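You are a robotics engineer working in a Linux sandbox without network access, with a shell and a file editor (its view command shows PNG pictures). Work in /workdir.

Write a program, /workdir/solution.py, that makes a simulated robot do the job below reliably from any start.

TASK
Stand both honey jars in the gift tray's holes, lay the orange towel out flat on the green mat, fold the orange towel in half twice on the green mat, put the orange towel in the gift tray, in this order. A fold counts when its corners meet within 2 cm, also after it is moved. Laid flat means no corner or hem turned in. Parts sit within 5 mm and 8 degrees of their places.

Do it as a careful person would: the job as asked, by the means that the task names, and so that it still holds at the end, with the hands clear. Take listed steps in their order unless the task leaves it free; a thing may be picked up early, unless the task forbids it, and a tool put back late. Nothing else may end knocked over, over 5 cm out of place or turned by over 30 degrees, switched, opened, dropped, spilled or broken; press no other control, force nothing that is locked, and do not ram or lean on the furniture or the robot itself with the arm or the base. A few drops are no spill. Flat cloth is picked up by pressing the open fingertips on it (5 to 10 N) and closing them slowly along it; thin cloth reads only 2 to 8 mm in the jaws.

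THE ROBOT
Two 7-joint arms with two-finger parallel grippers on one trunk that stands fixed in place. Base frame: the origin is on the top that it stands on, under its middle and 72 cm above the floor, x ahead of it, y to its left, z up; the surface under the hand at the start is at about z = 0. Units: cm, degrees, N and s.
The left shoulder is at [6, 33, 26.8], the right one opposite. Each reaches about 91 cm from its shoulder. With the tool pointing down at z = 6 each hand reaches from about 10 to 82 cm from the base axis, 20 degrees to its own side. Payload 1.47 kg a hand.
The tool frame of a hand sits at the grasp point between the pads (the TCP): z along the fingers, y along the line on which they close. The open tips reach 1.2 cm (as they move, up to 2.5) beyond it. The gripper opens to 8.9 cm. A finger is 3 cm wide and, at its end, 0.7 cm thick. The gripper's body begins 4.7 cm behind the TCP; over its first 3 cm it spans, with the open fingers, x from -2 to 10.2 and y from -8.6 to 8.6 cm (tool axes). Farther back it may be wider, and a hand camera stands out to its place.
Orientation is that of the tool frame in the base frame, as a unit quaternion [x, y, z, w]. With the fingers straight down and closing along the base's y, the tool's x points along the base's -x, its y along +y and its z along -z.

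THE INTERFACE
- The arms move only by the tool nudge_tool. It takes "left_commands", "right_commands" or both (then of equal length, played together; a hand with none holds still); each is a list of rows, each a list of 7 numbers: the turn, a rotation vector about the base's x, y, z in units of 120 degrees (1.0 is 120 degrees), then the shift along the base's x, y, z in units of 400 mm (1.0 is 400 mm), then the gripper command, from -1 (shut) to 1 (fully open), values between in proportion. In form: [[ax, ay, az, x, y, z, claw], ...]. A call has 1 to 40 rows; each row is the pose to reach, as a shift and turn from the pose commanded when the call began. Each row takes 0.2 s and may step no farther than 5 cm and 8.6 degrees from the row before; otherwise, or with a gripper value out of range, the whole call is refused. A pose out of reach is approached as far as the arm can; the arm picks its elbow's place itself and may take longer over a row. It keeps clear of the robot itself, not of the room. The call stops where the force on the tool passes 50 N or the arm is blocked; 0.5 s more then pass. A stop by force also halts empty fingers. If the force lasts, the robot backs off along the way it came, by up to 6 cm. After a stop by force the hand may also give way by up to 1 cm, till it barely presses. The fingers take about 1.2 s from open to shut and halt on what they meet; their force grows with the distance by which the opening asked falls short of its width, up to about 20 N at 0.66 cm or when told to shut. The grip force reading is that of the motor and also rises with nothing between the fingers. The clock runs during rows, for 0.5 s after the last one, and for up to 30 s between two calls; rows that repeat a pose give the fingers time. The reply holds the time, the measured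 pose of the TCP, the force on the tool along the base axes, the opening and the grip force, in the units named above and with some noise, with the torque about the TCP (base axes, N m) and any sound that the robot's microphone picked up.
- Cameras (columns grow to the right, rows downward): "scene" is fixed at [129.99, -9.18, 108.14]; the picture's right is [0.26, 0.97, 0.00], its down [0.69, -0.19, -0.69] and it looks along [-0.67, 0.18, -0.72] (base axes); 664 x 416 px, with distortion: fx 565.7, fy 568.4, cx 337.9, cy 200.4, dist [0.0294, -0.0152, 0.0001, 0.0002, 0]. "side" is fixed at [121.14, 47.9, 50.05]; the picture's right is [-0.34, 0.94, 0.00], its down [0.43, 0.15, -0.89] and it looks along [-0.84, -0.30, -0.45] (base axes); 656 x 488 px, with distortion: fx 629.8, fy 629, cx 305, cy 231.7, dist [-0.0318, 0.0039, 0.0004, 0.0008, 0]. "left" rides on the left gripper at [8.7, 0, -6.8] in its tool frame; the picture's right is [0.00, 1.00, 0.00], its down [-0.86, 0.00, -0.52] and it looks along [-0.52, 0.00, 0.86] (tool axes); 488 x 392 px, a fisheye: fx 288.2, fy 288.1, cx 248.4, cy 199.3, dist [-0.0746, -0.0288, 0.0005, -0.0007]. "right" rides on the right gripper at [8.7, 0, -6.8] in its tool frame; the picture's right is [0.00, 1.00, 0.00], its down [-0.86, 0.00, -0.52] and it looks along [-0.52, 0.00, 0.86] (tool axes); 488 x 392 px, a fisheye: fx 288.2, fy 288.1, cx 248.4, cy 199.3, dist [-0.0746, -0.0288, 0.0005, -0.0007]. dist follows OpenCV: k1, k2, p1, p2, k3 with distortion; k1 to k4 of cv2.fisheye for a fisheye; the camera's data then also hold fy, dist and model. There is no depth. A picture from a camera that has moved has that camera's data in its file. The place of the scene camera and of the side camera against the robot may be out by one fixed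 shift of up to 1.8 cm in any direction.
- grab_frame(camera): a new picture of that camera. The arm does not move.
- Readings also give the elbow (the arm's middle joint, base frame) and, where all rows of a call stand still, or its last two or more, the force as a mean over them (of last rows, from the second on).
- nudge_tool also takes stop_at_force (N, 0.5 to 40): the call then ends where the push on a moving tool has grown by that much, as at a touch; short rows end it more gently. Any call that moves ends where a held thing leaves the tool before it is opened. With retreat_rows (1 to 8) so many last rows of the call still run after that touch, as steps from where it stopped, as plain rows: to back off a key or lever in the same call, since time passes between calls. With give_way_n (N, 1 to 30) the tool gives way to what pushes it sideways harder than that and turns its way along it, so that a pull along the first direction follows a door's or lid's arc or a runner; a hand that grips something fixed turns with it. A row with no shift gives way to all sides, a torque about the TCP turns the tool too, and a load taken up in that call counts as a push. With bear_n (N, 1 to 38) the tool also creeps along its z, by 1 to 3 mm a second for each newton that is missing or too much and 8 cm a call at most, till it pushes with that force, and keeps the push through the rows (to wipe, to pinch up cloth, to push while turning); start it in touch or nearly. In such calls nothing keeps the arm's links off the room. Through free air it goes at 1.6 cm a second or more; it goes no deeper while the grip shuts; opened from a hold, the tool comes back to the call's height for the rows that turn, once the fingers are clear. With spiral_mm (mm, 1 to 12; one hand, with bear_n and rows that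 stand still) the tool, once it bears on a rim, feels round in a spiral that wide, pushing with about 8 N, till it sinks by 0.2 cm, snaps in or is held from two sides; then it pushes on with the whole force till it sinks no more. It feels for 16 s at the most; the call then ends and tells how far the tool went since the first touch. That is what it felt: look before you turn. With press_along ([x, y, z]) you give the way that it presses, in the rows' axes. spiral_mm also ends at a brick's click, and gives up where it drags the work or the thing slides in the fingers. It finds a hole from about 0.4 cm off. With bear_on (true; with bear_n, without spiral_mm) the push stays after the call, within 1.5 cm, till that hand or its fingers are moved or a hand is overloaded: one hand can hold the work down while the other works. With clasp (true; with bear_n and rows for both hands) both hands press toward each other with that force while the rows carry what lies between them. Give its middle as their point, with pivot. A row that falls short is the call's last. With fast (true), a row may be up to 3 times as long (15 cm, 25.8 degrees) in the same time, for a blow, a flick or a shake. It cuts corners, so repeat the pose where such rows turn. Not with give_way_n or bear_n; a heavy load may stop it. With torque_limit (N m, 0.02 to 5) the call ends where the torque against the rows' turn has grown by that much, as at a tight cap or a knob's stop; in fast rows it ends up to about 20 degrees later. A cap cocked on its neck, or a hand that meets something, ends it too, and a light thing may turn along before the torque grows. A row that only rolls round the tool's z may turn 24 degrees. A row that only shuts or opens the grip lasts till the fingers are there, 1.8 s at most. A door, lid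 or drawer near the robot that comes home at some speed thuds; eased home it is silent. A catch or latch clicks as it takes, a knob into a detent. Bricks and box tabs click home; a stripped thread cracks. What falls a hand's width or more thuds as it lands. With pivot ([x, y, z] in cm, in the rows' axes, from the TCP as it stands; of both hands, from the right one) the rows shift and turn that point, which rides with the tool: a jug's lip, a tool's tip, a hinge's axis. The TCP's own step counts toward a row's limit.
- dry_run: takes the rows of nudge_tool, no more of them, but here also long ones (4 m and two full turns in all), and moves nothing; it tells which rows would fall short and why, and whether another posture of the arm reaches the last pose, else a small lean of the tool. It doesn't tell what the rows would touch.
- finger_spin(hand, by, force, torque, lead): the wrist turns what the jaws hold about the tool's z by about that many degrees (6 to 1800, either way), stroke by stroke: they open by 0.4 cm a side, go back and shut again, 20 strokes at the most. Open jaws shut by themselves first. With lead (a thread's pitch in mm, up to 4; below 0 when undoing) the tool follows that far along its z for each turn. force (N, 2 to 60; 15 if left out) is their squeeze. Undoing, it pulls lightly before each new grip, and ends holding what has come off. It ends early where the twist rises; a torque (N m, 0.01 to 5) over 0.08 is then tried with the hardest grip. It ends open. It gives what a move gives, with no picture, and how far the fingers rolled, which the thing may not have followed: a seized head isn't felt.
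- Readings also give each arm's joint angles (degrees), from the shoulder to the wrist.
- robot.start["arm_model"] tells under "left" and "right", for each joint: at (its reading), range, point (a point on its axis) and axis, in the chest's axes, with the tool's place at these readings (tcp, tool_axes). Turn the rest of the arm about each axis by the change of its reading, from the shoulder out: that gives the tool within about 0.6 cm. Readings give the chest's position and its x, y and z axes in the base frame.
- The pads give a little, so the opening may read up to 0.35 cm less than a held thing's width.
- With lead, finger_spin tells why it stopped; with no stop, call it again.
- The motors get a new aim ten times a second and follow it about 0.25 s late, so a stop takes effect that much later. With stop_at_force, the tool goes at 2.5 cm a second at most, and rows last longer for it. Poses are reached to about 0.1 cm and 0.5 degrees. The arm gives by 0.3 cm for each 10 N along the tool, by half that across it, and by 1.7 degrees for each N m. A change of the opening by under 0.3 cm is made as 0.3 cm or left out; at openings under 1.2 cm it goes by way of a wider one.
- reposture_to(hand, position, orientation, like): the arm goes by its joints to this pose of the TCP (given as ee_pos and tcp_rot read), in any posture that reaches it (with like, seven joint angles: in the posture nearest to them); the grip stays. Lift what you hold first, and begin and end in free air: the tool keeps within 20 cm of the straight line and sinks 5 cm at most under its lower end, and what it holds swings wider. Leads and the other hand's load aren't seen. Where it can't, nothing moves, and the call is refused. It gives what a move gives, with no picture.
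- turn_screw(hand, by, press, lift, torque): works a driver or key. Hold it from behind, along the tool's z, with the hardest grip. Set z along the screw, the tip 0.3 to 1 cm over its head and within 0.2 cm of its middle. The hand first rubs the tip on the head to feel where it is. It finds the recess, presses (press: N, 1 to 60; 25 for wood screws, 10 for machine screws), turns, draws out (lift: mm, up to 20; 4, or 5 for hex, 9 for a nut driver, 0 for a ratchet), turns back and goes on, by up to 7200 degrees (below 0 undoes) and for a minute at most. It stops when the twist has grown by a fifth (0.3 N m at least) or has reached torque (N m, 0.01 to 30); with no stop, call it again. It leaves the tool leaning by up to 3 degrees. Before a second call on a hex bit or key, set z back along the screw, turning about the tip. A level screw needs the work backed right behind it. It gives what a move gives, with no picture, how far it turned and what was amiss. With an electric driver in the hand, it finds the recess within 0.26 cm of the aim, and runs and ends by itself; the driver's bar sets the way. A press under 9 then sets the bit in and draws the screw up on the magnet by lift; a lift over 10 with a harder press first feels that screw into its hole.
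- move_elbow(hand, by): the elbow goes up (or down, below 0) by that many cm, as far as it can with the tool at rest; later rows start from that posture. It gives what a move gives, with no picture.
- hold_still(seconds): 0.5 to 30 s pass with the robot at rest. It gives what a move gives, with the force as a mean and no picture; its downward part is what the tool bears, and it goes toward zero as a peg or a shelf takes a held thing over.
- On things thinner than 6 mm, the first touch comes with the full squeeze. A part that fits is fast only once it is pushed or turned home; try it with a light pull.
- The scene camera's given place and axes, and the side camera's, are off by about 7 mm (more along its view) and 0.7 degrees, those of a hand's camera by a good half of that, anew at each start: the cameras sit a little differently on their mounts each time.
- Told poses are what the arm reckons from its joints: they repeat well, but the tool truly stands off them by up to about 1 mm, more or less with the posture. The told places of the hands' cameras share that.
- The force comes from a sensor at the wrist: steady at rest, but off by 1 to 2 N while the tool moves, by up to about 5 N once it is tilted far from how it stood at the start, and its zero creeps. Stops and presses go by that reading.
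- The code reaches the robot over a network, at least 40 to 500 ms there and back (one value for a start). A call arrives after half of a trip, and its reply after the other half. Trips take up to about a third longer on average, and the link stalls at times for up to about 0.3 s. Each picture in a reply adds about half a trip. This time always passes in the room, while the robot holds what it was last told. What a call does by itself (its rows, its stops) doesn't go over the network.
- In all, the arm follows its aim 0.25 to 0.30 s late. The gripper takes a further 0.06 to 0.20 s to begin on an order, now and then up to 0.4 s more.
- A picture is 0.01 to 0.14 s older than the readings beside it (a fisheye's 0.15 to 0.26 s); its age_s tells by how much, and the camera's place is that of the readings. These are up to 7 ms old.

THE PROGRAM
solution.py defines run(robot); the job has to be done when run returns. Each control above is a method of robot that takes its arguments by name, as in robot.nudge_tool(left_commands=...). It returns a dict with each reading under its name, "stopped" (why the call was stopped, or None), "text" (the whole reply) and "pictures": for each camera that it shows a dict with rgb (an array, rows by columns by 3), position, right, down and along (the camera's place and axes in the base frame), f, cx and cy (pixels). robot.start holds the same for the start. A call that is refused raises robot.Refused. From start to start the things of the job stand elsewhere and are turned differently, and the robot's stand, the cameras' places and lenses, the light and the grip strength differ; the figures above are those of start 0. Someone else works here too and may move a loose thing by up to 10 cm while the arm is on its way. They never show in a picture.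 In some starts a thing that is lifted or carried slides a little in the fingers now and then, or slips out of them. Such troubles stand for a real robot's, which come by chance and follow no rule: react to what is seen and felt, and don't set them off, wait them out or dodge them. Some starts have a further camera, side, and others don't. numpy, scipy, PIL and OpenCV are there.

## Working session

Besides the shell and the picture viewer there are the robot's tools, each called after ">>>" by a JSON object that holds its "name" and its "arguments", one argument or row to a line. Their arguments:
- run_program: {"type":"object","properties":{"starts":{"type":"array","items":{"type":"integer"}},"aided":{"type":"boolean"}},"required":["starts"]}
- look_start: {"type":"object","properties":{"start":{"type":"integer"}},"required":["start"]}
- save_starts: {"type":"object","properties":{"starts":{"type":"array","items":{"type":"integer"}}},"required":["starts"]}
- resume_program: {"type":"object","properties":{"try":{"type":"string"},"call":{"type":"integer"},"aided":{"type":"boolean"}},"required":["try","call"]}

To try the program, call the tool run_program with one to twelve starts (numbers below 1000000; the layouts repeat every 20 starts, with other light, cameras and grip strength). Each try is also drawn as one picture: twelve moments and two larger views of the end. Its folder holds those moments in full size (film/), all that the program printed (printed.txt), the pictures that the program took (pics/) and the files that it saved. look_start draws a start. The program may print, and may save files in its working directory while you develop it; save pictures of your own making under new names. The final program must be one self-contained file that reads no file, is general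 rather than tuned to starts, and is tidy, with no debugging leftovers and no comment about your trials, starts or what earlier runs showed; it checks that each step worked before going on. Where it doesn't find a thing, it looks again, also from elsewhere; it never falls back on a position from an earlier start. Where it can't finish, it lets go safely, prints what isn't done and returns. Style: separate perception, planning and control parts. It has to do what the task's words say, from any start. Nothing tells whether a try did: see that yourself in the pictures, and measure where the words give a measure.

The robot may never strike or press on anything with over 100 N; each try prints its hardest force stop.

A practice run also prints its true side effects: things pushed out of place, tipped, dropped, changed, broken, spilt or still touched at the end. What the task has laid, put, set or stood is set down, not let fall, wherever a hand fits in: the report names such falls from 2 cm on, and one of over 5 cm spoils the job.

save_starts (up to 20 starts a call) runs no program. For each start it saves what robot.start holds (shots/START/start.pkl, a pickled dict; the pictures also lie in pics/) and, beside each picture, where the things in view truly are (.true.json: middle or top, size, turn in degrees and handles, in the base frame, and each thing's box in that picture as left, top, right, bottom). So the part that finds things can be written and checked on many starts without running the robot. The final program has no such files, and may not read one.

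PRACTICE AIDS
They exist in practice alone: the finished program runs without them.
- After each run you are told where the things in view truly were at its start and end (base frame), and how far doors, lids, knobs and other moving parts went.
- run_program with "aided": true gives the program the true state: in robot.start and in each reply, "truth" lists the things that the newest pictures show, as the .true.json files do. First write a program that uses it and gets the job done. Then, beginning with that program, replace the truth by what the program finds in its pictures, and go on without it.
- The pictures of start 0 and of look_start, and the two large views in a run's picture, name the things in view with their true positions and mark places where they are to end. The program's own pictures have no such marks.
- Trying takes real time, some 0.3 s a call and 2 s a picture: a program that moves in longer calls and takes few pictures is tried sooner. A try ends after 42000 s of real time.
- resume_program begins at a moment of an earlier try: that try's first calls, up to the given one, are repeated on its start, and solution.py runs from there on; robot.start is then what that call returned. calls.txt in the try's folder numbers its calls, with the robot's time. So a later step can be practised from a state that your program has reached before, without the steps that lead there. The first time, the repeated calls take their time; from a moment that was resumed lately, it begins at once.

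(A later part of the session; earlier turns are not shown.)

```bash
cd /workdir && wc -l src/*.py && cat src/a_head.py src/b_perception.py
```

```text
   57 src/a_head.py
  471 src/b_perception.py
  264 src/c_planning.py
  247 src/d_control.py
  511 src/e_job.py
 1550 total
"""Stand the honey jars in the gift tray, spread the towel on the mat, fold it twice and put it in the tray.

Lengths are in cm, angles in degrees, forces in N, all in the robot's base frame.
"""
from contextlib import suppress
from dataclasses import dataclass, replace
from itertools import product

import cv2
import numpy as np
from scipy.optimize import differential_evolution, least_squares
from scipy.spatial.transform import Rotation

cv2.setNumThreads(1)

HANDS = ('left', 'right')
SHOULDER = {'left': np.array([6., 33.]), 'right': np.array([6., -33.])}
FEET, FOOT_RADIUS = (*SHOULDER.values(), np.zeros(2)), 6.3
CAMERA_IN_TOOL = (8.7, 0., -6.8)
WRIST_TO_TOOL, FULL_GAP = 25.8, 8.9

MAT_SIZE = 46., 51.
JAR_RADIUS, JAR_HEIGHT, LID_RADIUS = 2.6, 7.6, 2.52
JAR_GRIP, JAR_GAP = 6.3, 7.
TRAY_SIZE, TRAY_RIM, TRAY_FLOOR = np.array([36., 21.8]), 3.6, .5
HOLES, HOLE_RADIUS, HOLE_RIM = ((-14.2, -7.), (-14.2, 7.)), 2.78, 2.5
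COMPARTMENT, COMPARTMENT_SIZE = (3.5, 0.), np.array([27.5, 20.4])
TOWEL_LENGTH, TOWEL_WIDTH = 43., 31.5
PACKET_SIZE = np.array([TOWEL_LENGTH, TOWEL_WIDTH]) / 2
STRIPE_PITCH = 4.85
ONE_LAYER = .125
ATTEMPTS = 10


class Setback(Exception):
    """A step did not come out as planned."""


def unit(v):
    return np.asarray(v, float) / (np.linalg.norm(v, axis=-1, keepdims=True) + 1e-9)


def heading(angle):
    return np.array([np.cos(np.radians(angle)), np.sin(np.radians(angle))])


def bearing(v):
    return float(np.degrees(np.arctan2(v[1], v[0])))


def normal(v):
    return np.array([-v[1], v[0]])


def nearest_turn(angle, wanted, period=180.):
    """The angle, changed by whole periods, that comes closest to the wanted one."""
    return angle + period * round((wanted - angle) / period)


# --------------------------------------------------------------- perception

@dataclass
class Rectangle:
    """A rectangle on the table; one of cloth may be out of square by its skew."""
    middle: np.ndarray
    turn: float
    size: np.ndarray
    skew: float = 0.

    def axes(self):
        return np.array([heading(self.turn), heading(self.turn + 90 + self.skew)])

    def local(self, xy):
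        return (xy - self.middle) @ np.linalg.inv(self.axes())

    def place(self, x, y):
        return self.middle + np.array([x, y]) @ self.axes()

    def outside(self, xy):
        """How far points lie beyond the nearest side; below zero inside."""
        return (np.abs(self.local(xy)) - self.size / 2).max(-1)

    def corners(self):
        return np.array([self.place(*(self.size / 2 * s)) for s in ((-1, -1), (1, -1), (1, 1), (-1, 1))])

    def crosswise(self):
        """The same rectangle with its own x where its y was."""
        return Rectangle(self.middle, self.turn + 90. + self.skew, self.size[::-1], -self.skew)

    @staticmethod
    def around(points):
        middle, size, turn = cv2.minAreaRect(np.float32(points))
        upright = nearest_turn(turn, 0., 90.)
        return Rectangle(np.array(middle), upright, np.array(size[::-1] if round((upright - turn) / 90) % 2 else size))


class View:
    """A picture of a hand's fisheye camera, taken with open fingers; mount corrects the camera's told place."""

    def __init__(self, picture, mount=np.zeros(6)):
        self.picture = picture
        told = np.array([picture['right'], picture['down'], picture['along']], float)
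        self.origin = np.array(picture['position'], float) + mount[:3] @ told
        self.axes = Rotation.from_rotvec(mount[3:], degrees=True).as_matrix() @ told
        self.focus = np.array([picture['f'], picture['fy']])
        self.centre = np.array([picture['cx'], picture['cy']])

    def bend(self, angle):
        return angle * np.polyval([*self.picture['dist'][3::-1], 1.], angle ** 2)

    def pixels(self, points):
        d = (points - self.origin) @ self.axes.T
        off = np.linalg.norm(d[..., :2], axis=-1, keepdims=True) + 1e-9
        return self.centre + self.focus * d[..., :2] / off * self.bend(np.minimum(np.arctan2(off, d[..., 2:]), 1.2))

    def on_level(self, pixels, z=0.):
        d = (pixels - self.centre) / self.focus
        off = np.linalg.norm(d, axis=-1, keepdims=True) + 1e-9
        angles = np.linspace(0, 1.2, 240)
        rays = np.concatenate([d / off * np.tan(np.interp(off, self.bend(angles), angles)), np.ones_like(off)], -1)
        rays = rays @ self.axes
        return self.origin[:2] + rays[..., :2] * (z - self.origin[2]) / np.minimum(rays[..., 2:], -1e-3)

    def shows(self, pixels):
        """Whether the pixels lie in the picture and clear of the hand's own fingers and body."""
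        across, down = np.moveaxis(pixels - self.centre, -1, 0)
        framed = ((pixels > 2) & (pixels < np.array(self.picture['rgb'].shape[1::-1]) - 3)).all(-1)
        return framed & (np.hypot(across, down) < 245) & (down < 142) & ((down < 36) | (np.abs(across) < 72))


class Plan:
    """A view redrawn as seen from straight above, true to scale for what lies at the height z."""

    def __init__(self, view, middle, reach, z=0., cell=.15):
        steps = np.arange(-reach, reach, cell)
        self.cell, self.z, self.first = cell, z, np.asarray(middle) - reach
        self.xy = np.stack(np.meshgrid(steps, steps), -1) + middle
        pixels = view.pixels(np.dstack([self.xy, np.full(self.xy.shape[:2], z)]))
        self.seen = view.shows(pixels)
        self.rgb = cv2.remap(np.float32(view.picture['rgb']), np.float32(pixels), None, cv2.INTER_LINEAR)

    def disc(self, width):
        return cv2.getStructuringElement(cv2.MORPH_ELLIPSE, (int(width / self.cell) | 1,) * 2)

    def morph(self, mask, how, width):
        return cv2.morphologyEx(np.uint8(mask), how, self.disc(width)) > 0

    def blur(self, image, width):
        return cv2.GaussianBlur(np.float32(image), (0, 0), width / self.cell)

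    def outline(self, mask):
        return self.first + self.cell * largest_outline(mask)


def largest_outline(mask):
    outlines = cv2.findContours(np.uint8(mask), cv2.RETR_EXTERNAL, cv2.CHAIN_APPROX_NONE)[0]
    return max(outlines, key=cv2.contourArea)[:, 0].astype(float) if outlines else np.zeros((0, 2))


def is_green(rgb, white=1.03):
    """white is the ratio of green to red that white things have in this light."""
    red, green, blue = np.moveaxis(np.float32(rgb), -1, 0)
    return (green > 1.2 * white * red + 3) & (green > 1.02 * blue + 2)


def warmth(rgb):
    """Near 0 for white and grey, about 0.25 for pale wood, over 0.5 for orange and gold."""
    return (rgb[..., 0] - rgb[..., 2]) / (rgb[..., 0] + rgb[..., 2] + 10.)


def is_orange(rgb):
    return (warmth(rgb) > .38) & (rgb[..., 0] > 1.25 * rgb[..., 1])


def snap_to_edge(rgb, pixels):
    """Moves pixels near an edge of the mat's green to the steepest place of that edge."""
    red = cv2.GaussianBlur(np.float32(rgb[..., 0]), (0, 0), .9)
    slope = np.dstack([cv2.Sobel(red, cv2.CV_32F, 1, 0), cv2.Sobel(red, cv2.CV_32F, 0, 1)])
    offsets = np.linspace(-2.5, 2.5, 11)
    for _ in range(2):
        across = cv2.remap(slope, np.float32(pixels[None]), None, cv2.INTER_LINEAR)[0]
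        across /= np.linalg.norm(across, axis=1, keepdims=True) + 1e-6
        samples = cv2.remap(slope, np.float32(pixels + offsets[:, None, None] * across), None, cv2.INTER_LINEAR)
        weight = np.maximum((samples * across).sum(-1), 0) ** 3 + 1e-6
        pixels = pixels + (offsets @ weight / weight.sum(0))[:, None] * across
    return pixels


def mat_edge(view):
    """Pixels on the outline of the green area."""
    pixels = largest_outline(is_green(cv2.GaussianBlur(view.picture['rgb'], (0, 0), .8)))[::4]
    pixels = pixels[view.shows(pixels)]
    return snap_to_edge(view.picture['rgb'], pixels) if len(pixels) else pixels


def mat_points(view):
    return view.on_level(mat_edge(view))


def rough_mat(view):
    points = mat_points(view)
    return Rectangle.around(points) if len(points) > 60 else None


def fit_mat(pictures, mat):
    """Fits the mat's sides and the cameras' mounts to one another; pictures is a list of (hand, picture)."""
    edges = [mat_edge(View(picture)) for _, picture in pictures]

    def unpack(p):
        return Rectangle(p[:2], p[2], p[3:5]), dict(zip(HANDS, p[5:].reshape(2, 6)))

    def misfit(p):
        sides, mounts = unpack(p)
        return [sides.outside(View(picture, mounts[hand]).on_level(edge))
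                for (hand, picture), edge in zip(pictures, edges)]

    p = np.r_[mat.middle, mat.turn, mat.size, np.zeros(12)]
    size = np.sort(MAT_SIZE)[np.argsort(mat.size)]
    for slack in (3., 1., .5, .25):
        p = least_squares(lambda q: np.r_[slack * np.tanh(np.concatenate(misfit(q)) / slack), 6. * (q[3:5] - size), 1.5 * q[5:]],
                          p, max_nfev=12).x
    return unpack(p)


def find_brink(view, mat):
    """The x at which the table ends, beyond the mat."""
    first = mat.middle[0] + mat.size[0] / 2 + .7
    plan = Plan(view, (first + 6., mat.middle[1]), 6., cell=.1)
    steps = np.linalg.norm(np.diff(np.median(plan.blur(plan.rgb, .2), axis=0), axis=0), axis=1)
    return first + plan.cell * (steps.argmax() + .5)


def edge_directions(plan):
    """For each cell twice the direction of its edge, as a complex number of size 1 where the edge is clear."""
    shades = np.log(plan.blur(plan.rgb, plan.cell) + 8)
    slope = cv2.Sobel(shades, cv2.CV_32F, 1, 0) + 1j * cv2.Sobel(shades, cv2.CV_32F, 0, 1)
    edges = (slope ** 2).sum(-1)
    return edges / (np.abs(edges) + .05) * plan.seen


def ring(radius, middle=(0., 0.)):
    """A drawing of a circle: its points and their normals as complex numbers."""
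    spokes = np.exp(2j * np.pi * np.arange(0, 1, .01 / radius))
    return complex(*middle) + radius * spokes, spokes


def frame(size, middle=(0., 0.)):
    corners = Rectangle(np.array(middle), 0., np.array(size)).corners() @ [1, 1j]
    sides = [np.linspace(a, b, int(8 * abs(b - a))) for a, b in zip(corners, np.roll(corners, -1))]
    return np.concatenate(sides), np.concatenate([np.full(len(s), 1j * np.exp(1j * np.angle(s[1] - s[0]))) for s in sides])


def match(plan, edges, points, normals):
    """How well a drawing fits the edges at each cell, from -1 to 1."""
    half = int(np.abs(np.r_[points.real, points.imag]).max() / plan.cell) + 4
    stencil = np.zeros((2 * half + 1,) * 2, complex)
    cells = np.int32(np.round([points.imag / plan.cell, points.real / plan.cell])) + half
    np.add.at(stencil, tuple(cells), normals ** 2 / len(points))
    return sum(cv2.filter2D(np.float32(part(edges)), -1, plan.blur(part(stencil), .9 * plan.cell),
                            borderType=cv2.BORDER_CONSTANT) for part in (np.real, np.imag))


def best_fit(plan, fit, step):
    """The highest score that fit(turn) gives to any cell, with its place and turn."""
    def best_of(turns):
        scores = ((fit(turn), turn) for turn in turns)
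        score, turn = max(scores, key=lambda pair: pair[0].max())
        return score.max(), plan.xy[np.unravel_index(score.argmax(), score.shape)], turn

    return best_of(best_of(range(-180, 180, step))[2] + step * np.linspace(-.6, .6, 11))


def circles(plan, radius, least):
    """Middles of round edges of about that radius and how clear they are, the clearest first."""
    edges = edge_directions(plan)
    score = np.max([match(plan, edges, *ring(radius + more)) for more in (-.12, 0., .12)], axis=0)
    peaks = np.argwhere((score > least) & (score >= cv2.dilate(score, plan.disc(4 * radius))))
    found = []
    for row, column in sorted(peaks, key=lambda peak: -score[tuple(peak)]):
        top = np.s_[max(row - 3, 0):row + 4, max(column - 3, 0):column + 4]
        weight = np.maximum(score[top] - .85 * score[row, column], 0)
        found.append((np.tensordot(weight, plan.xy[top], 2) / weight.sum(), score[row, column]))
    return found


def find_tray(view):
    """The tray by its rim and its holes, which lie at its own minus x end; None if it isn't seen well."""
    plan = Plan(view, view.origin[:2], 45., TRAY_RIM - .3, .35)
    edges = edge_directions(plan)
    parts = [frame(TRAY_SIZE)] + [ring(HOLE_RADIUS, hole) for hole in HOLES]
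    points, normals = (np.concatenate(part) for part in zip(*parts))

    def fit(turn):
        spin = np.exp(1j * np.radians(turn))
        return match(plan, edges, points * spin, normals * spin)

    score, middle, turn = best_fit(plan, fit, 4)
    tray = Rectangle(middle, turn, TRAY_SIZE)
    wooden = np.mean(warmth(plan.rgb[plan.seen & (tray.outside(plan.xy) < 0)]) > .03) > .7
    return tray if score > .5 and wooden else None


def find_compartment(view, rough):
    """The tray's compartment by the edges of its floor, from close above."""
    plan, spin = Plan(view, rough.middle, 19., TRAY_FLOOR), np.exp(1j * np.radians(rough.turn))
    score = match(plan, edge_directions(plan), *(part * spin for part in frame(COMPARTMENT_SIZE)))
    return replace(rough, middle=plan.xy[np.unravel_index(score.argmax(), score.shape)]) if score.max() > .45 else None


def find_hole(view, near):
    found = circles(Plan(view, near, 5., HOLE_RIM, .1), HOLE_RADIUS, .52)
    return next((hole for hole, _ in found if np.linalg.norm(hole - near) < 1.2), None)


def find_lids(view, near, reach, z=JAR_HEIGHT):
    """Middles of golden lids at the height z. One that is pale with glare has to be the clearer in outline."""
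    plan = Plan(view, near, reach, z, .1 if reach < 16 else .15)
    lids = []
    for middle, clarity in circles(plan, LID_RADIUS, .42):
        red, green, blue = plan.blur(plan.rgb, .15)[np.linalg.norm(plan.xy - middle, axis=-1) < .8 * LID_RADIUS].T + 1
        yellowness, redness = np.median(green / blue), np.median(red / green)
        if (yellowness > 1.08 and .85 < redness < 1.38 and np.std(red / green) < .11
                and clarity > np.interp(yellowness / redness ** 1.5, [1., 1.2, 1.65], [.78, .66, .42])):
            lids.append(middle)
    return lids


def find_standing_jars(views, near, reach):
    """Where all the views agree that a lid is at the height of a standing jar's."""
    lids = (find_lids(view, near, reach + 3., JAR_HEIGHT + TRAY_FLOOR / 2) for view in views)
    return [np.mean(same, axis=0) for same in product(*lids) if np.ptp(same, axis=0).max() < .9]


def honey_and_gold(plan):
    """How much each cell looks like honey and like a lid, from 0 to 1."""
    warm, red = plan.seen * warmth(plan.rgb), plan.rgb[..., 0] + 1.
    yellow = np.interp(plan.rgb[..., 1] / red, [.68, .84], [0., 1.])
    bright = np.interp(red / np.percentile(red, 80), [.4, .6], [0., 1.])
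    return np.interp(warm, [.42, .66], [0., 1.]) * (1 - yellow) * bright, np.interp(warm, [.25, .47], [0., 1.]) * yellow


def jar_drawing(lid_first):
    """Starts and ends of strokes along a jar's edges, spots on its honey and spots on its lid.

    z is the jar's axis and x faces the viewer, who sees either its lid or its base.
    """
    def circle(angles, heights, radius):
        return np.array([[*(radius * heading(angle)), z] for angle in angles for z in heights])

    def edges(by):
        front, whole = np.arange(-85, 90, 17) + 10 * by, np.arange(0, 360, 12) + 10 * by
        return np.r_[circle(whole if lid_first else front, [3.8], LID_RADIUS), circle(front, [2.6], LID_RADIUS),
                     circle(front, [1.8], 2.35), circle(front if lid_first else whole, [-3.5], 2.35),
                     circle((-85, 85), np.linspace(-3.2, 1.5, 12) + by, 2.4)]

    face, flank = np.arange(0, 360, 45), np.linspace(-60, 60, 8)
    honey = circle(flank, [-2.], 2.4) if lid_first else circle(face, [-3.5], 1.6)
    lid = circle(face, [3.8], 1.6) if lid_first else circle(flank, [3.4], LID_RADIUS)
    return edges(-.1), edges(.1), np.r_[honey, circle(flank, (-3., 0.), 2.4)], np.r_[lid, circle(flank, [3.2], LID_RADIUS)]


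def fit_jar(views, near, reach, standing):
    """The middle of a jar that rests any way up near that place, and its axis toward the lid; or None."""
    plans = [Plan(view, near, reach + 10., 4.5, .14) for view in views]
    cues = [plan.blur(np.dstack([edges.real, edges.imag, *honey_and_gold(plan)]), .2)
            for plan, edges in zip(plans, map(edge_directions, plans))]
    drawings = np.array([np.concatenate(jar_drawing(lid_first)) for lid_first in (False, True)])
    parts = np.cumsum([len(part) for part in jar_drawing(True)])[:-1]

    def score(view, plan, cue, middle, axis):
        sight = view.origin - middle
        side, points = unit(np.cross(axis, sight)), drawings[np.int8((sight * axis).sum(1) > 0)]
        rays = points @ np.stack([np.cross(side, axis), side, axis], 1) - sight[:, None]
        xy = view.origin[:2] + rays[..., :2] * (plan.z - view.origin[2]) / rays[..., 2:]
        seen = cv2.remap(cue, np.float32((xy - plan.first) / plan.cell), None, cv2.INTER_LINEAR)
        starts, ends, honey, lid = np.split(np.dstack([seen, xy]), parts, 1)
        edges = -(starts[..., :2] @ [1, 1j] * (unit((ends - starts)[..., 4:]) @ [1, -1j]) ** 2).real
        return edges.mean(1) + .7 * np.sqrt(honey[..., 2].mean(1) * lid[..., 3].mean(1))

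    def misfit(p):
        middle, axis = p[:3].T, unit(p[3:].T)
        taken = sum(np.linalg.norm(middle[:, :2] - jar, axis=1) < 4.5 for jar in standing)
        sunk = JAR_HEIGHT / 2 * np.abs(axis[:, 2]) + JAR_RADIUS * np.hypot(*axis[:, :2].T) > middle[:, 2] + .7
        return taken + sunk - np.mean([score(*each, middle, axis) for each in zip(views, plans, cues)], axis=0)

    bounds = [*zip(near - reach, near + reach), (2.2, 7.8), (-1., 1.), (-1., 1.), (-1., 1.)]
    best = min((differential_evolution(misfit, bounds, maxiter=70, popsize=40, seed=seed, polish=False,
                                       updating='deferred', vectorized=True) for seed in range(len(views))),
               key=lambda fit: fit.fun)
    return (best.x[:3], unit(best.x[3:])) if best.fun < -.65 else None


def find_stray_jars(view, standing):
    """Roughly where jars seem to rest, any way up, apart from the standing ones."""
    plan = Plan(view, view.origin[:2], 36., JAR_HEIGHT / 2, .25)
    density = plan.blur(sum(honey_and_gold(plan)), 1.5)
    for jar in standing:
        density[np.linalg.norm(plan.xy - view.on_level(view.pixels(np.r_[jar, JAR_GRIP]), plan.z), axis=-1) < 4.5] = 0.
    peaks = (density > .2) & (density >= cv2.dilate(density, plan.disc(7.)))
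    fits = (fit_jar([view], near, 3., standing) for near in plan.xy[peaks][np.argsort(-density[peaks])][:4])
    return [fit[0][:2] for fit in fits if fit]


def find_heap(view, mat, tray):
    """The place where orange stripes lie thickest on the table, or None."""
    plan = Plan(view, view.origin[:2], 45., 2., .25)
    warm = warmth(plan.blur(plan.rgb, .2))
    pale_or_green = (warm < .22) & (plan.rgb.max(-1) > 45) & plan.seen
    table = plan.morph(plan.morph(pale_or_green, cv2.MORPH_OPEN, .8), cv2.MORPH_CLOSE, 5.)
    stripes = is_orange(plan.rgb) & table & plan.seen & (tray.outside(plan.xy) > 2.5) & (mat.outside(plan.xy) < 30)
    density = plan.blur(stripes, 3.)
    return plan.xy[np.unravel_index(density.argmax(), density.shape)] if density.max() > .08 else None


def clear_of_robot(xy):
    return np.min([np.linalg.norm(xy - foot, axis=-1) for foot in FEET], axis=0) - FOOT_RADIUS


def stripe_bearing(view, xy):
    """The bearing of the towel's stripes round that place, from -90 to 90; they run along its long hems."""
    return np.degrees(np.angle(-edge_directions(Plan(view, xy, 3.5, 1.)).sum())) / 2


class Silhouette:
    """The outline of the towel, from the cells of a plan that it covers; edge is the part that is seen sharply."""

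    def __init__(self, plan, cloth, sharp):
        cells = largest_outline(cloth).astype(int)
        self.outline = plan.first + plan.cell * cells
        self.inside, self.warmth = plan.xy[cloth], warmth(plan.rgb[cloth])
        self.edge = self.outline[sharp[cells[:, 1], cells[:, 0]]]
        if len(self.edge) < 80:
            raise Setback('the towel is not where it should be')

    def tip(self, direction):
        """The point that sticks out farthest in that direction, and the way from it into the cloth."""
        tip = self.outline[np.argmax(self.outline @ direction)]
        return tip, unit(self.inside[np.linalg.norm(self.inside - tip, axis=1) < 4.5].mean(0) - tip)

    def rectangle(self, size):
        """The rectangle of about that size that fits the edge best."""
        rough = Rectangle.around(self.outline)

        def unpack(p):
            return Rectangle(p[:2], p[2], p[3:5], p[5])

        def misfit(p):
            return np.r_[unpack(p).outside(self.edge), .7 * (p[3:5] - size), .1 * p[5]]

        return unpack(least_squares(misfit, np.r_[rough.middle, rough.turn, rough.size, 0.], loss='soft_l1', f_scale=.2).x)

    def missing(self, corner):
        return np.linalg.norm(self.outline - corner, axis=1).min()

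    def flaw(self, sheet):
        """How far the towel's edge strays from the rectangle at most."""
        return np.abs(sheet.outside(self.edge)).max()

    def sides(self, sheet, end):
        """How far the towel reaches to the right and to the left of the sheet's middle line, at its end -1 or 1."""
        x, y = sheet.local(self.edge).T
        y = y[np.abs(x - end * (sheet.size[0] / 2 - 2.5)) < 3.]
        return np.array([-y.min(initial=0.), y.max(initial=0.)])

    def stripe_phase(self, xy, inward):
        """Where the top layer's stripes lie, going inward from that point of a long hem, as a complex number."""
        depth, along = ((self.inside - xy) @ np.c_[inward, normal(inward)]).T
        window = (np.abs(depth - STRIPE_PITCH) < STRIPE_PITCH / 2) & (np.abs(along) < 1.2)
        if not window.any():
            raise Setback('the towel is out of shape')
        return (self.warmth[window] - self.warmth[window].mean()) @ np.exp(2j * np.pi * depth[window] / STRIPE_PITCH)

    def shortfall(self, packet, end, hem_phase):
        """How far a packet's top or bottom layer ends short of its open side, at its end -1 or 1.

        The top layer shows it by its stripes. The bottom one is as long as what the top one leaves of the width.
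        """
        sides = self.sides(packet, end)
        phase = self.stripe_phase(packet.place(end * (packet.size[0] / 2 - 2.), -sides[0]), packet.axes()[1])
        top = (np.angle(phase / hem_phase, deg=True) / 360 * STRIPE_PITCH + 1.) % STRIPE_PITCH - 1.
        return top, 2 * sides.sum() - top - TOWEL_WIDTH


def towel_on_mat(view, mat, brink, z=.3):
    """The towel's silhouette: on the mat what isn't green, beside it what is striped."""
    plan = Plan(view, mat.middle, 32., z)
    rgb = plan.blur(plan.rgb, .12)
    clear = plan.seen & (clear_of_robot(plan.xy) > .8) & (plan.xy[..., 0] > SHOULDER['left'][0] + 2.)
    field = clear & (mat.outside(plan.xy) < -.5)
    beside = clear & ~field & (plan.xy < [brink - .5, mat.middle[1] + 20.]).all(-1) & (plan.xy[..., 0] > 15.)
    red, green, _ = np.r_[rgb[field & ~is_green(rgb) & ~is_orange(rgb)], np.ones((1, 3))].T
    cloth = plan.morph(field & ~is_green(rgb, np.median(green / (red + .01))), cv2.MORPH_OPEN, .7)
    cloth &= plan.morph(plan.morph(cloth, cv2.MORPH_OPEN, 1.7), cv2.MORPH_DILATE, 3.5)
    stripes = plan.morph(beside & is_orange(rgb), cv2.MORPH_OPEN, .4)
    cloth |= beside & plan.morph(cloth | stripes, cv2.MORPH_CLOSE, 8.)
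    towel = Silhouette(plan, cloth, plan.morph(field, cv2.MORPH_ERODE, .5))
    pixels = view.pixels(np.c_[towel.edge, np.full(len(towel.edge), z)])
    towel.edge = view.on_level(snap_to_edge(view.picture['rgb'], pixels), z)
    return towel


def towel_in_tray(view, compartment):
    """The towel's silhouette: what is paler or redder than the tray's wooden floor."""
    plan = Plan(view, compartment.middle, 19., TRAY_FLOOR + .6)
    shade = np.log(plan.blur(plan.rgb, .12) + 5.) @ [1., -1., 0.]
    floor = plan.seen & (compartment.outside(plan.xy) < -.2)
    white, orange = np.percentile(shade[floor], [10, 95])
    share = (shade - white) / max(orange - white, .2)
    wood = np.median(np.r_[share[floor & (np.abs(share - .4) < .25)], .35])
    cloth = plan.morph(floor & (share < .4 * wood), cv2.MORPH_OPEN, .6)
    cloth |= floor & plan.morph(cloth, cv2.MORPH_DILATE, 7.) & (share > .52 + .48 * wood)
    return Silhouette(plan, plan.morph(plan.morph(cloth, cv2.MORPH_CLOSE, 1.8), cv2.MORPH_OPEN, .9), floor)


def is_even(sides):
    """Whether a doubled sheet, lifted a little by its middle line, has drawn in all its layers alike at both ends."""
    return np.abs(np.diff(sides)).max() < 1.5 and np.all(np.max(sides, axis=1) < TOWEL_WIDTH / 2 - np.array([.75, 2.15]))


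def hems_meet(cloth, folded):
    """Whether the short hems of a towel folded once lie on one another: else it is longer, or wider at their end."""
    length = max(cloth.sides(folded.crosswise(), end).sum() for end in (-1, 1))
    return 2 * length < TOWEL_LENGTH + 1.5 and cloth.sides(folded, 1).sum() < TOWEL_WIDTH + 1.6


def is_neat(cloth, folded, size):
    """Whether the layers of a folded towel cover one another: any that is out of place adds to the outline."""
    return cloth.flaw(folded) < 1.3 and np.abs(folded.size - size).max() < 1.
```

```bash
cd /workdir && cat src/c_planning.py
```

```text
# ----------------------------------------------------------------- planning

def pose(xy, z, yaw=180., lean=(0., 0.), gap=0.):
    """A hand's pose. At yaw 180 its camera is on the far side; lean is where and how far the fingers point."""
    return np.array([xy[0], xy[1], z, yaw, lean[0], lean[1], gap], float)


def changed(old, xy=None, z=None, yaw=None, lean=None, gap=None, shift=(0., 0., 0.)):
    new = old.copy()
    for part, value in ((slice(0, 2), xy), (2, z), (3, yaw), (slice(4, 6), lean), (6, gap)):
        if value is not None:
            new[part] = value
    new[:3] += shift
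    return new


def raised(old, by):
    return changed(old, shift=(0., 0., by))


def orientation(p):
    lean = Rotation.from_rotvec([p[5], -p[4], 0], degrees=True)
    return lean * Rotation.from_euler('z', p[3], degrees=True) * Rotation.from_quat([0, 1, 0, 0])


def pose_of(xyz, turned, yaw, gap):
    """The pose of a hand at that place and in that orientation; of its yaws, the one nearest to the given one."""
    fingers = turned.apply([0, 0, 1])
    lean = unit(fingers[:2]) * np.degrees(np.arccos(np.clip(-fingers[2], -1, 1)))
    upright = Rotation.from_rotvec([-lean[1], lean[0], 0], degrees=True) * turned
    return pose(xyz, xyz[2], nearest_turn(bearing(upright.apply([-1, 0, 0])), yaw, 360.), lean, gap)


def other_than(hand):
    return HANDS[hand == 'left']


def nearest_hand(xy):
    return min(HANDS, key=lambda hand: np.linalg.norm(xy - SHOULDER[hand]))


def easy_yaw(hand, xy):
    """The yaw at which the wrist is in the middle of its range."""
    return bearing(xy - SHOULDER[hand]) + 180.


def lean_to_reach(hand, xy):
    """Close to its shoulder or to the trunk a hand has to point its fingers toward them."""
    inward = SHOULDER[hand] - xy
    return (unit(inward) * np.interp(np.linalg.norm(inward), [11., 14., 22.], [36., 22., 0.])
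            - unit(xy) * np.interp(np.linalg.norm(xy), [8., 15.], [20., 0.]))


def wrists_have_room(station):
    wrists = {hand: (p[:3] - orientation(p).apply([0, 0, WRIST_TO_TOOL]))[:2] for hand, p in station.items()}
    return all(np.linalg.norm(wrist - SHOULDER[hand]) > 21.5 and np.linalg.norm(wrist) > 14.5
               for hand, wrist in wrists.items())


def level_lean(hand, xy, yaw):
    """The least lean that reaches the place with both fingertips at one height, if there is such a lean."""
    leans = (pitch * heading(yaw) for pitch in sorted(range(-27, 28, 3), key=abs))
    return next((lean for lean in leans if wrists_have_room({hand: pose(xy, 0., yaw, lean)})), lean_to_reach(hand, xy))


def fingertips(hand, xy, height=0., yaw=180., gap=0., lean=(0., 0.)):
    """The pose that has the fingertips at that height over xy."""
    xy, pressing = np.asarray(xy), gap > 2. and height < 1.
    p = pose(xy, height, yaw, lean + (level_lean(hand, xy, yaw) if pressing else lean_to_reach(hand, xy)), gap)
    length = np.interp(gap, [4., 5., 6., 7., 8., FULL_GAP], [2.5, 2.4, 2.25, 2., 1.65, 1.2])
    p[:3] -= orientation(p).apply([0, 0, length])
    return raised(p, np.abs(orientation(p).as_matrix()[2, :2]) @ [1.2, .7])


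def watching(xy, height, yaw=180., pitch=13.):
    """The pose that has the camera at that height over xy; at a pitch of 31 it looks straight down."""
    p = pose(xy, height, yaw, -pitch * heading(yaw), FULL_GAP)
    p[:3] -= orientation(p).apply(CAMERA_IN_TOOL)
    return p


def parked(hand):
    return pose(SHOULDER[hand] * [1, 1.55] + [25, 0], 28., gap=FULL_GAP)


def way_round(hand, start, goal, height, parts=5):
    """Up to the height, in an arc round the shoulder, and down to the goal."""
    def polar(p):
        out = p[:2] - SHOULDER[hand]
        lean = complex(*p[4:6]) / complex(*heading(p[3]))
        return np.array([np.linalg.norm(out), bearing(out), max(p[2], height), p[3], lean.real, lean.imag])

    way = [changed(start, z=max(start[2], height))]
    for radius, azimuth, z, yaw, ahead, aside in np.linspace(polar(start), polar(goal), parts + 1)[1:]:
        lean = ahead * heading(yaw) + aside * heading(yaw + 90)
        way.append(pose(SHOULDER[hand] + radius * heading(azimuth), z, yaw, lean, goal[6]))
    return way + [goal]


def jar_walls(jars):
    return np.array([[*(jar + JAR_RADIUS * heading(angle)), z]
                     for jar in jars for angle in range(0, 360, 20) for z in (4., 6., 8.1)]).reshape(-1, 3)


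def compartment_of(tray):
    return Rectangle(tray.place(*COMPARTMENT), nearest_turn(tray.turn, 0.), COMPARTMENT_SIZE)


def tray_rims(tray):
    return np.concatenate([np.linspace([*a, TRAY_RIM], [*b, TRAY_RIM], 40)
                           for corners in (tray.corners(), compartment_of(tray).corners())
                           for a, b in zip(corners, np.roll(corners, 1, 0))])


def clearance(grip, obstacles):
    """The room between the open gripper at that pose and those points."""
    points = (obstacles - grip[:3]) @ orientation(grip).as_matrix()
    boxes = (([-1.5, -4.6, 0.], [1.5, 4.6, 2.5]), ([-1.5, -6., -2.], [1.5, 6., 0.]),
             ([-2., -8.6, -4.7], [2., 8.6, -2.]), ([-2., -8.6, -12.], [12., 8.6, -4.7]))
    return min(np.linalg.norm(points - np.clip(points, low, high), axis=1).min(initial=2.) for low, high in boxes)


def jar_grips(hand, jar, hole, others):
    """Pairs of poses, for taking the jar and for setting it in the hole, that keep it upright; the best first."""
    def choices(place, z, pitch):
        needed = lean_to_reach(hand, place)
        for off in range(-90, 91, 15):
            yaw = easy_yaw(hand, place) + off
            grip = pose(place, z, yaw, pitch * heading(yaw), JAR_GAP)
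            room = clearance(grip, jar_walls(others))
            if room > .4 and grip[4:6] @ unit(needed) >= np.linalg.norm(needed) - 2:
                yield abs(off) / 30 - 2 * room, grip

    pairs = [(pitch / 5 + cost + more, take, put) for pitch in (0., 12., 20., 26., 32.)
             for cost, take in choices(jar, JAR_GRIP, pitch)
             for more, put in choices(hole, JAR_GRIP + TRAY_FLOOR, pitch)]
    return [pair[1:] for pair in sorted(pairs, key=lambda pair: pair[0])]


def rightings(hand, middle, axis, spot, obstacles):
    """Pairs of poses for taking a fallen jar and for holding it over the spot, turned by up to 90 degrees toward upright."""
    tilt, easy = np.degrees(np.arccos(axis[2])), easy_yaw(hand, middle[:2])
    turn, needed = tilt if tilt < 80 else 90. if tilt < 105 else tilt - 90., lean_to_reach(hand, middle[:2])
    lids = [bearing(axis)] if 15 < tilt < 165 else easy + np.array([180., 135., 225., 90., 270.])
    for side, lid, depth in product((1, -1), lids, (1., 1.9)):
        yaw = nearest_turn(lid + 90. + 90. * side, easy, 360.)
        pitch = np.clip(needed @ heading(yaw), side * turn - 70., side * turn + 45.)
        take = pose(middle[:2], middle[2], yaw, needed + (pitch - needed @ heading(yaw)) * heading(yaw), JAR_GAP)
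        take[:3] += (.3 + axis[2]) * axis - orientation(take).apply([0, 0, depth])
        if abs(yaw - easy) < 150. and clearance(take, obstacles) > .15:
            pitch -= side * turn
            yaw = easy_yaw(hand, spot) - 90. * (pitch < -15.)
            yield take, pose(spot, 9., yaw, pitch * heading(yaw))


def freeing(hand, middle, axis, spot, obstacles):
    """Poses between which the fingers, astride a lying jar, slide it into the open."""
    offsets = middle[:2] - obstacles[:, :2]
    distances = np.linalg.norm(offsets, axis=1)
    shift = 3.5 * unit(unit(distances ** -4) @ offsets) if distances.min() < 8. else 6. * unit(spot - middle[:2])
    yaw = nearest_turn(bearing(axis), easy_yaw(hand, middle[:2]))
    return [fingertips(hand, xy, middle[2] + .75 * JAR_RADIUS, yaw, 3.5) for xy in (middle[:2], middle[:2] + shift)]


def distance_to_way(way, xy):
    points = np.concatenate([np.linspace(a[:2], b[:2], 8) for a, b in zip(way, way[1:])])
    return np.linalg.norm(points - xy, axis=1).min()


def both_hands(middle, span, height, line=-90., yaw=180., lean=(0., 0.), gap=0.):
    """Poses for both hands, span apart; line is the bearing from the left fingertips to the right ones."""
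    half = heading(line) * span / 2
    return {hand: fingertips(hand, middle + side * half, height, yaw, gap, lean) for hand, side in zip(HANDS, (-1, 1))}


def in_turn(*stations):
    """Joins poses for several hands into a way for each."""
    return {hand: [station[hand] for station in stations] for hand in stations[0]}


def tip_grip(hand, tip, inward, deeper):
    """The pose for pinching a corner that lies alone."""
    gap = 4.4 + deeper
    at = tip + (gap / 2 + .3 + deeper) * inward
    return fingertips(hand, at, 0., nearest_turn(bearing(inward) + 90., (easy_yaw(hand, at) + 180) / 2), gap)


def laying_down(start, end, span, hanging):
    """Stations that trail cloth from both hands, from start toward end.

    The way sinks at 45 degrees, but less steeply while the cloth touches down, so that its hem is drawn out.
    """
    length, along, drop = np.linalg.norm(end - start), unit(end - start), hanging + 1.2
    spare = max(length - drop, 3.)
    for part in np.linspace(0, 1, 9):
        done = min(part * drop + spare * np.interp(part, [0, .25, 1], [0, .6, 1]), length)
        yield both_hands(start + along * done, span, hanging + 2. - part * drop)


def combing(sheet, span, brink, crease, most_roll):
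    """Stations that take a sheet, lifted by its middle line, to lie doubled with its crease at that place.

    The halves are turned to face the robot, hung over the table's edge and drawn back across it, which keeps
    them straight and together. The hands roll toward the halves, so that the outer one isn't drawn shorter.
    """
    hanging, y = sheet.size[1] / 2, crease[1]

    def across(x, height, roll):
        return both_hands(np.array([x, y]), span, height, yaw=90., lean=(roll, 0.))

    roll = next((roll for roll in range(most_roll, 0, -5) if wrists_have_room(across(crease[0], 1., roll))), 0)
    turning = np.linspace([*sheet.middle, sheet.turn], [min(brink - 8., 46.), y, -90.], 7)
    return [*(both_hands(np.array(xy), span, hanging + 1.5, line, line + 180.) for *xy, line in turning),
            *[across(brink + 3., hanging + 1.5, most_roll + 10.)] * 3, across(brink + 3., .57 * hanging, most_roll + 10.),
            across(brink - .77 * hanging, .57 * hanging, roll + 10.), across(crease[0], 1., roll)]


def pressing_out(hand, packet, height):
    """Pairs of poses in which one finger holds the packet while the other strokes its hem away from the spine."""
    def astride(behind_spine, gap):
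        spot = packet.place(2. - packet.size[0] / 2, packet.size[1] / 2 - behind_spine - gap / 2)
        return fingertips(hand, spot, height, nearest_turn(packet.turn, 135.), gap)

    return [(astride(1.4, 4.5), astride(1.4, 7.5)), (astride(6., 3.), astride(6., 8.))]


def raising_spine(packet):
    """The right hand's poses for pinching a pleat into the packet's closed corner and for holding that up."""
    spot, outward = packet.place(*(packet.size / 2 - [4.2, 1.3])), heading(packet.turn + 90.)
    return [fingertips('right', spot, height, packet.turn + 90., gap, pitch * outward)
            for height, gap, pitch in ((.3, 6.8, 15.), (8.5, 0., 40.))]


def clamping_spine(packet, pleat):
    """The left hand's way to have the spine between its fingers, where that slopes down from the raised pleat."""
    frame = Rotation.from_euler('z', packet.turn, degrees=True)
    turned = frame * Rotation.align_vectors([(.69, -.24, .68), (.1, -.9, -.42)], [(1, 0, 0), (0, 0, 1)])[0]
    middle = pleat + frame.apply([-3.3, 2.3, -2.7])
    return [pose_of(middle + turned.apply([0., 0., depth]), turned, packet.turn + 135., 6.) for depth in (-8., .5)]


def over_the_rim(held, compartment):
    """The low way on which a packet, held by its spine at that place, is drawn into the compartment from its side.

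    The hand leans a little so as to keep the packet's closed end up, which droops more than the other.
    """
    def rolled(xy, height, roll):
        return fingertips('left', xy, height, compartment.turn + 180., lean=np.array([.35, -1.]) @ compartment.axes() * roll)

    return [rolled(held + [1., 3.], 5., 40.)] + [
        rolled(compartment.place(.8, y), height, roll)
        for y, height, roll in ((-19.6, 5, 35), (-13.6, 9, 38), (-7.6, 10, 45), (-2.6, 8, 45), (1.8, 5, 40), (4.3, 1.8, 27))]


def spreading_place(mat):
    """Where the towel is to lie flat: far out on the mat, and a little askew if it has to pass the robot's foot."""
    size = np.array([TOWEL_WIDTH, TOWEL_LENGTH])
    far, right = min(mat.corners()[:, 0].max() - 3.7, 56.), mat.corners()[:, 1].min() + 3.
    foot = SHOULDER['left'][0] + FOOT_RADIUS
    if far - TOWEL_WIDTH > foot:
        return Rectangle(size / 2 + [far - TOWEL_WIDTH, right], 0., size)
    return Rectangle(size / 2 + [foot - 1.3, right], -5., size)
```

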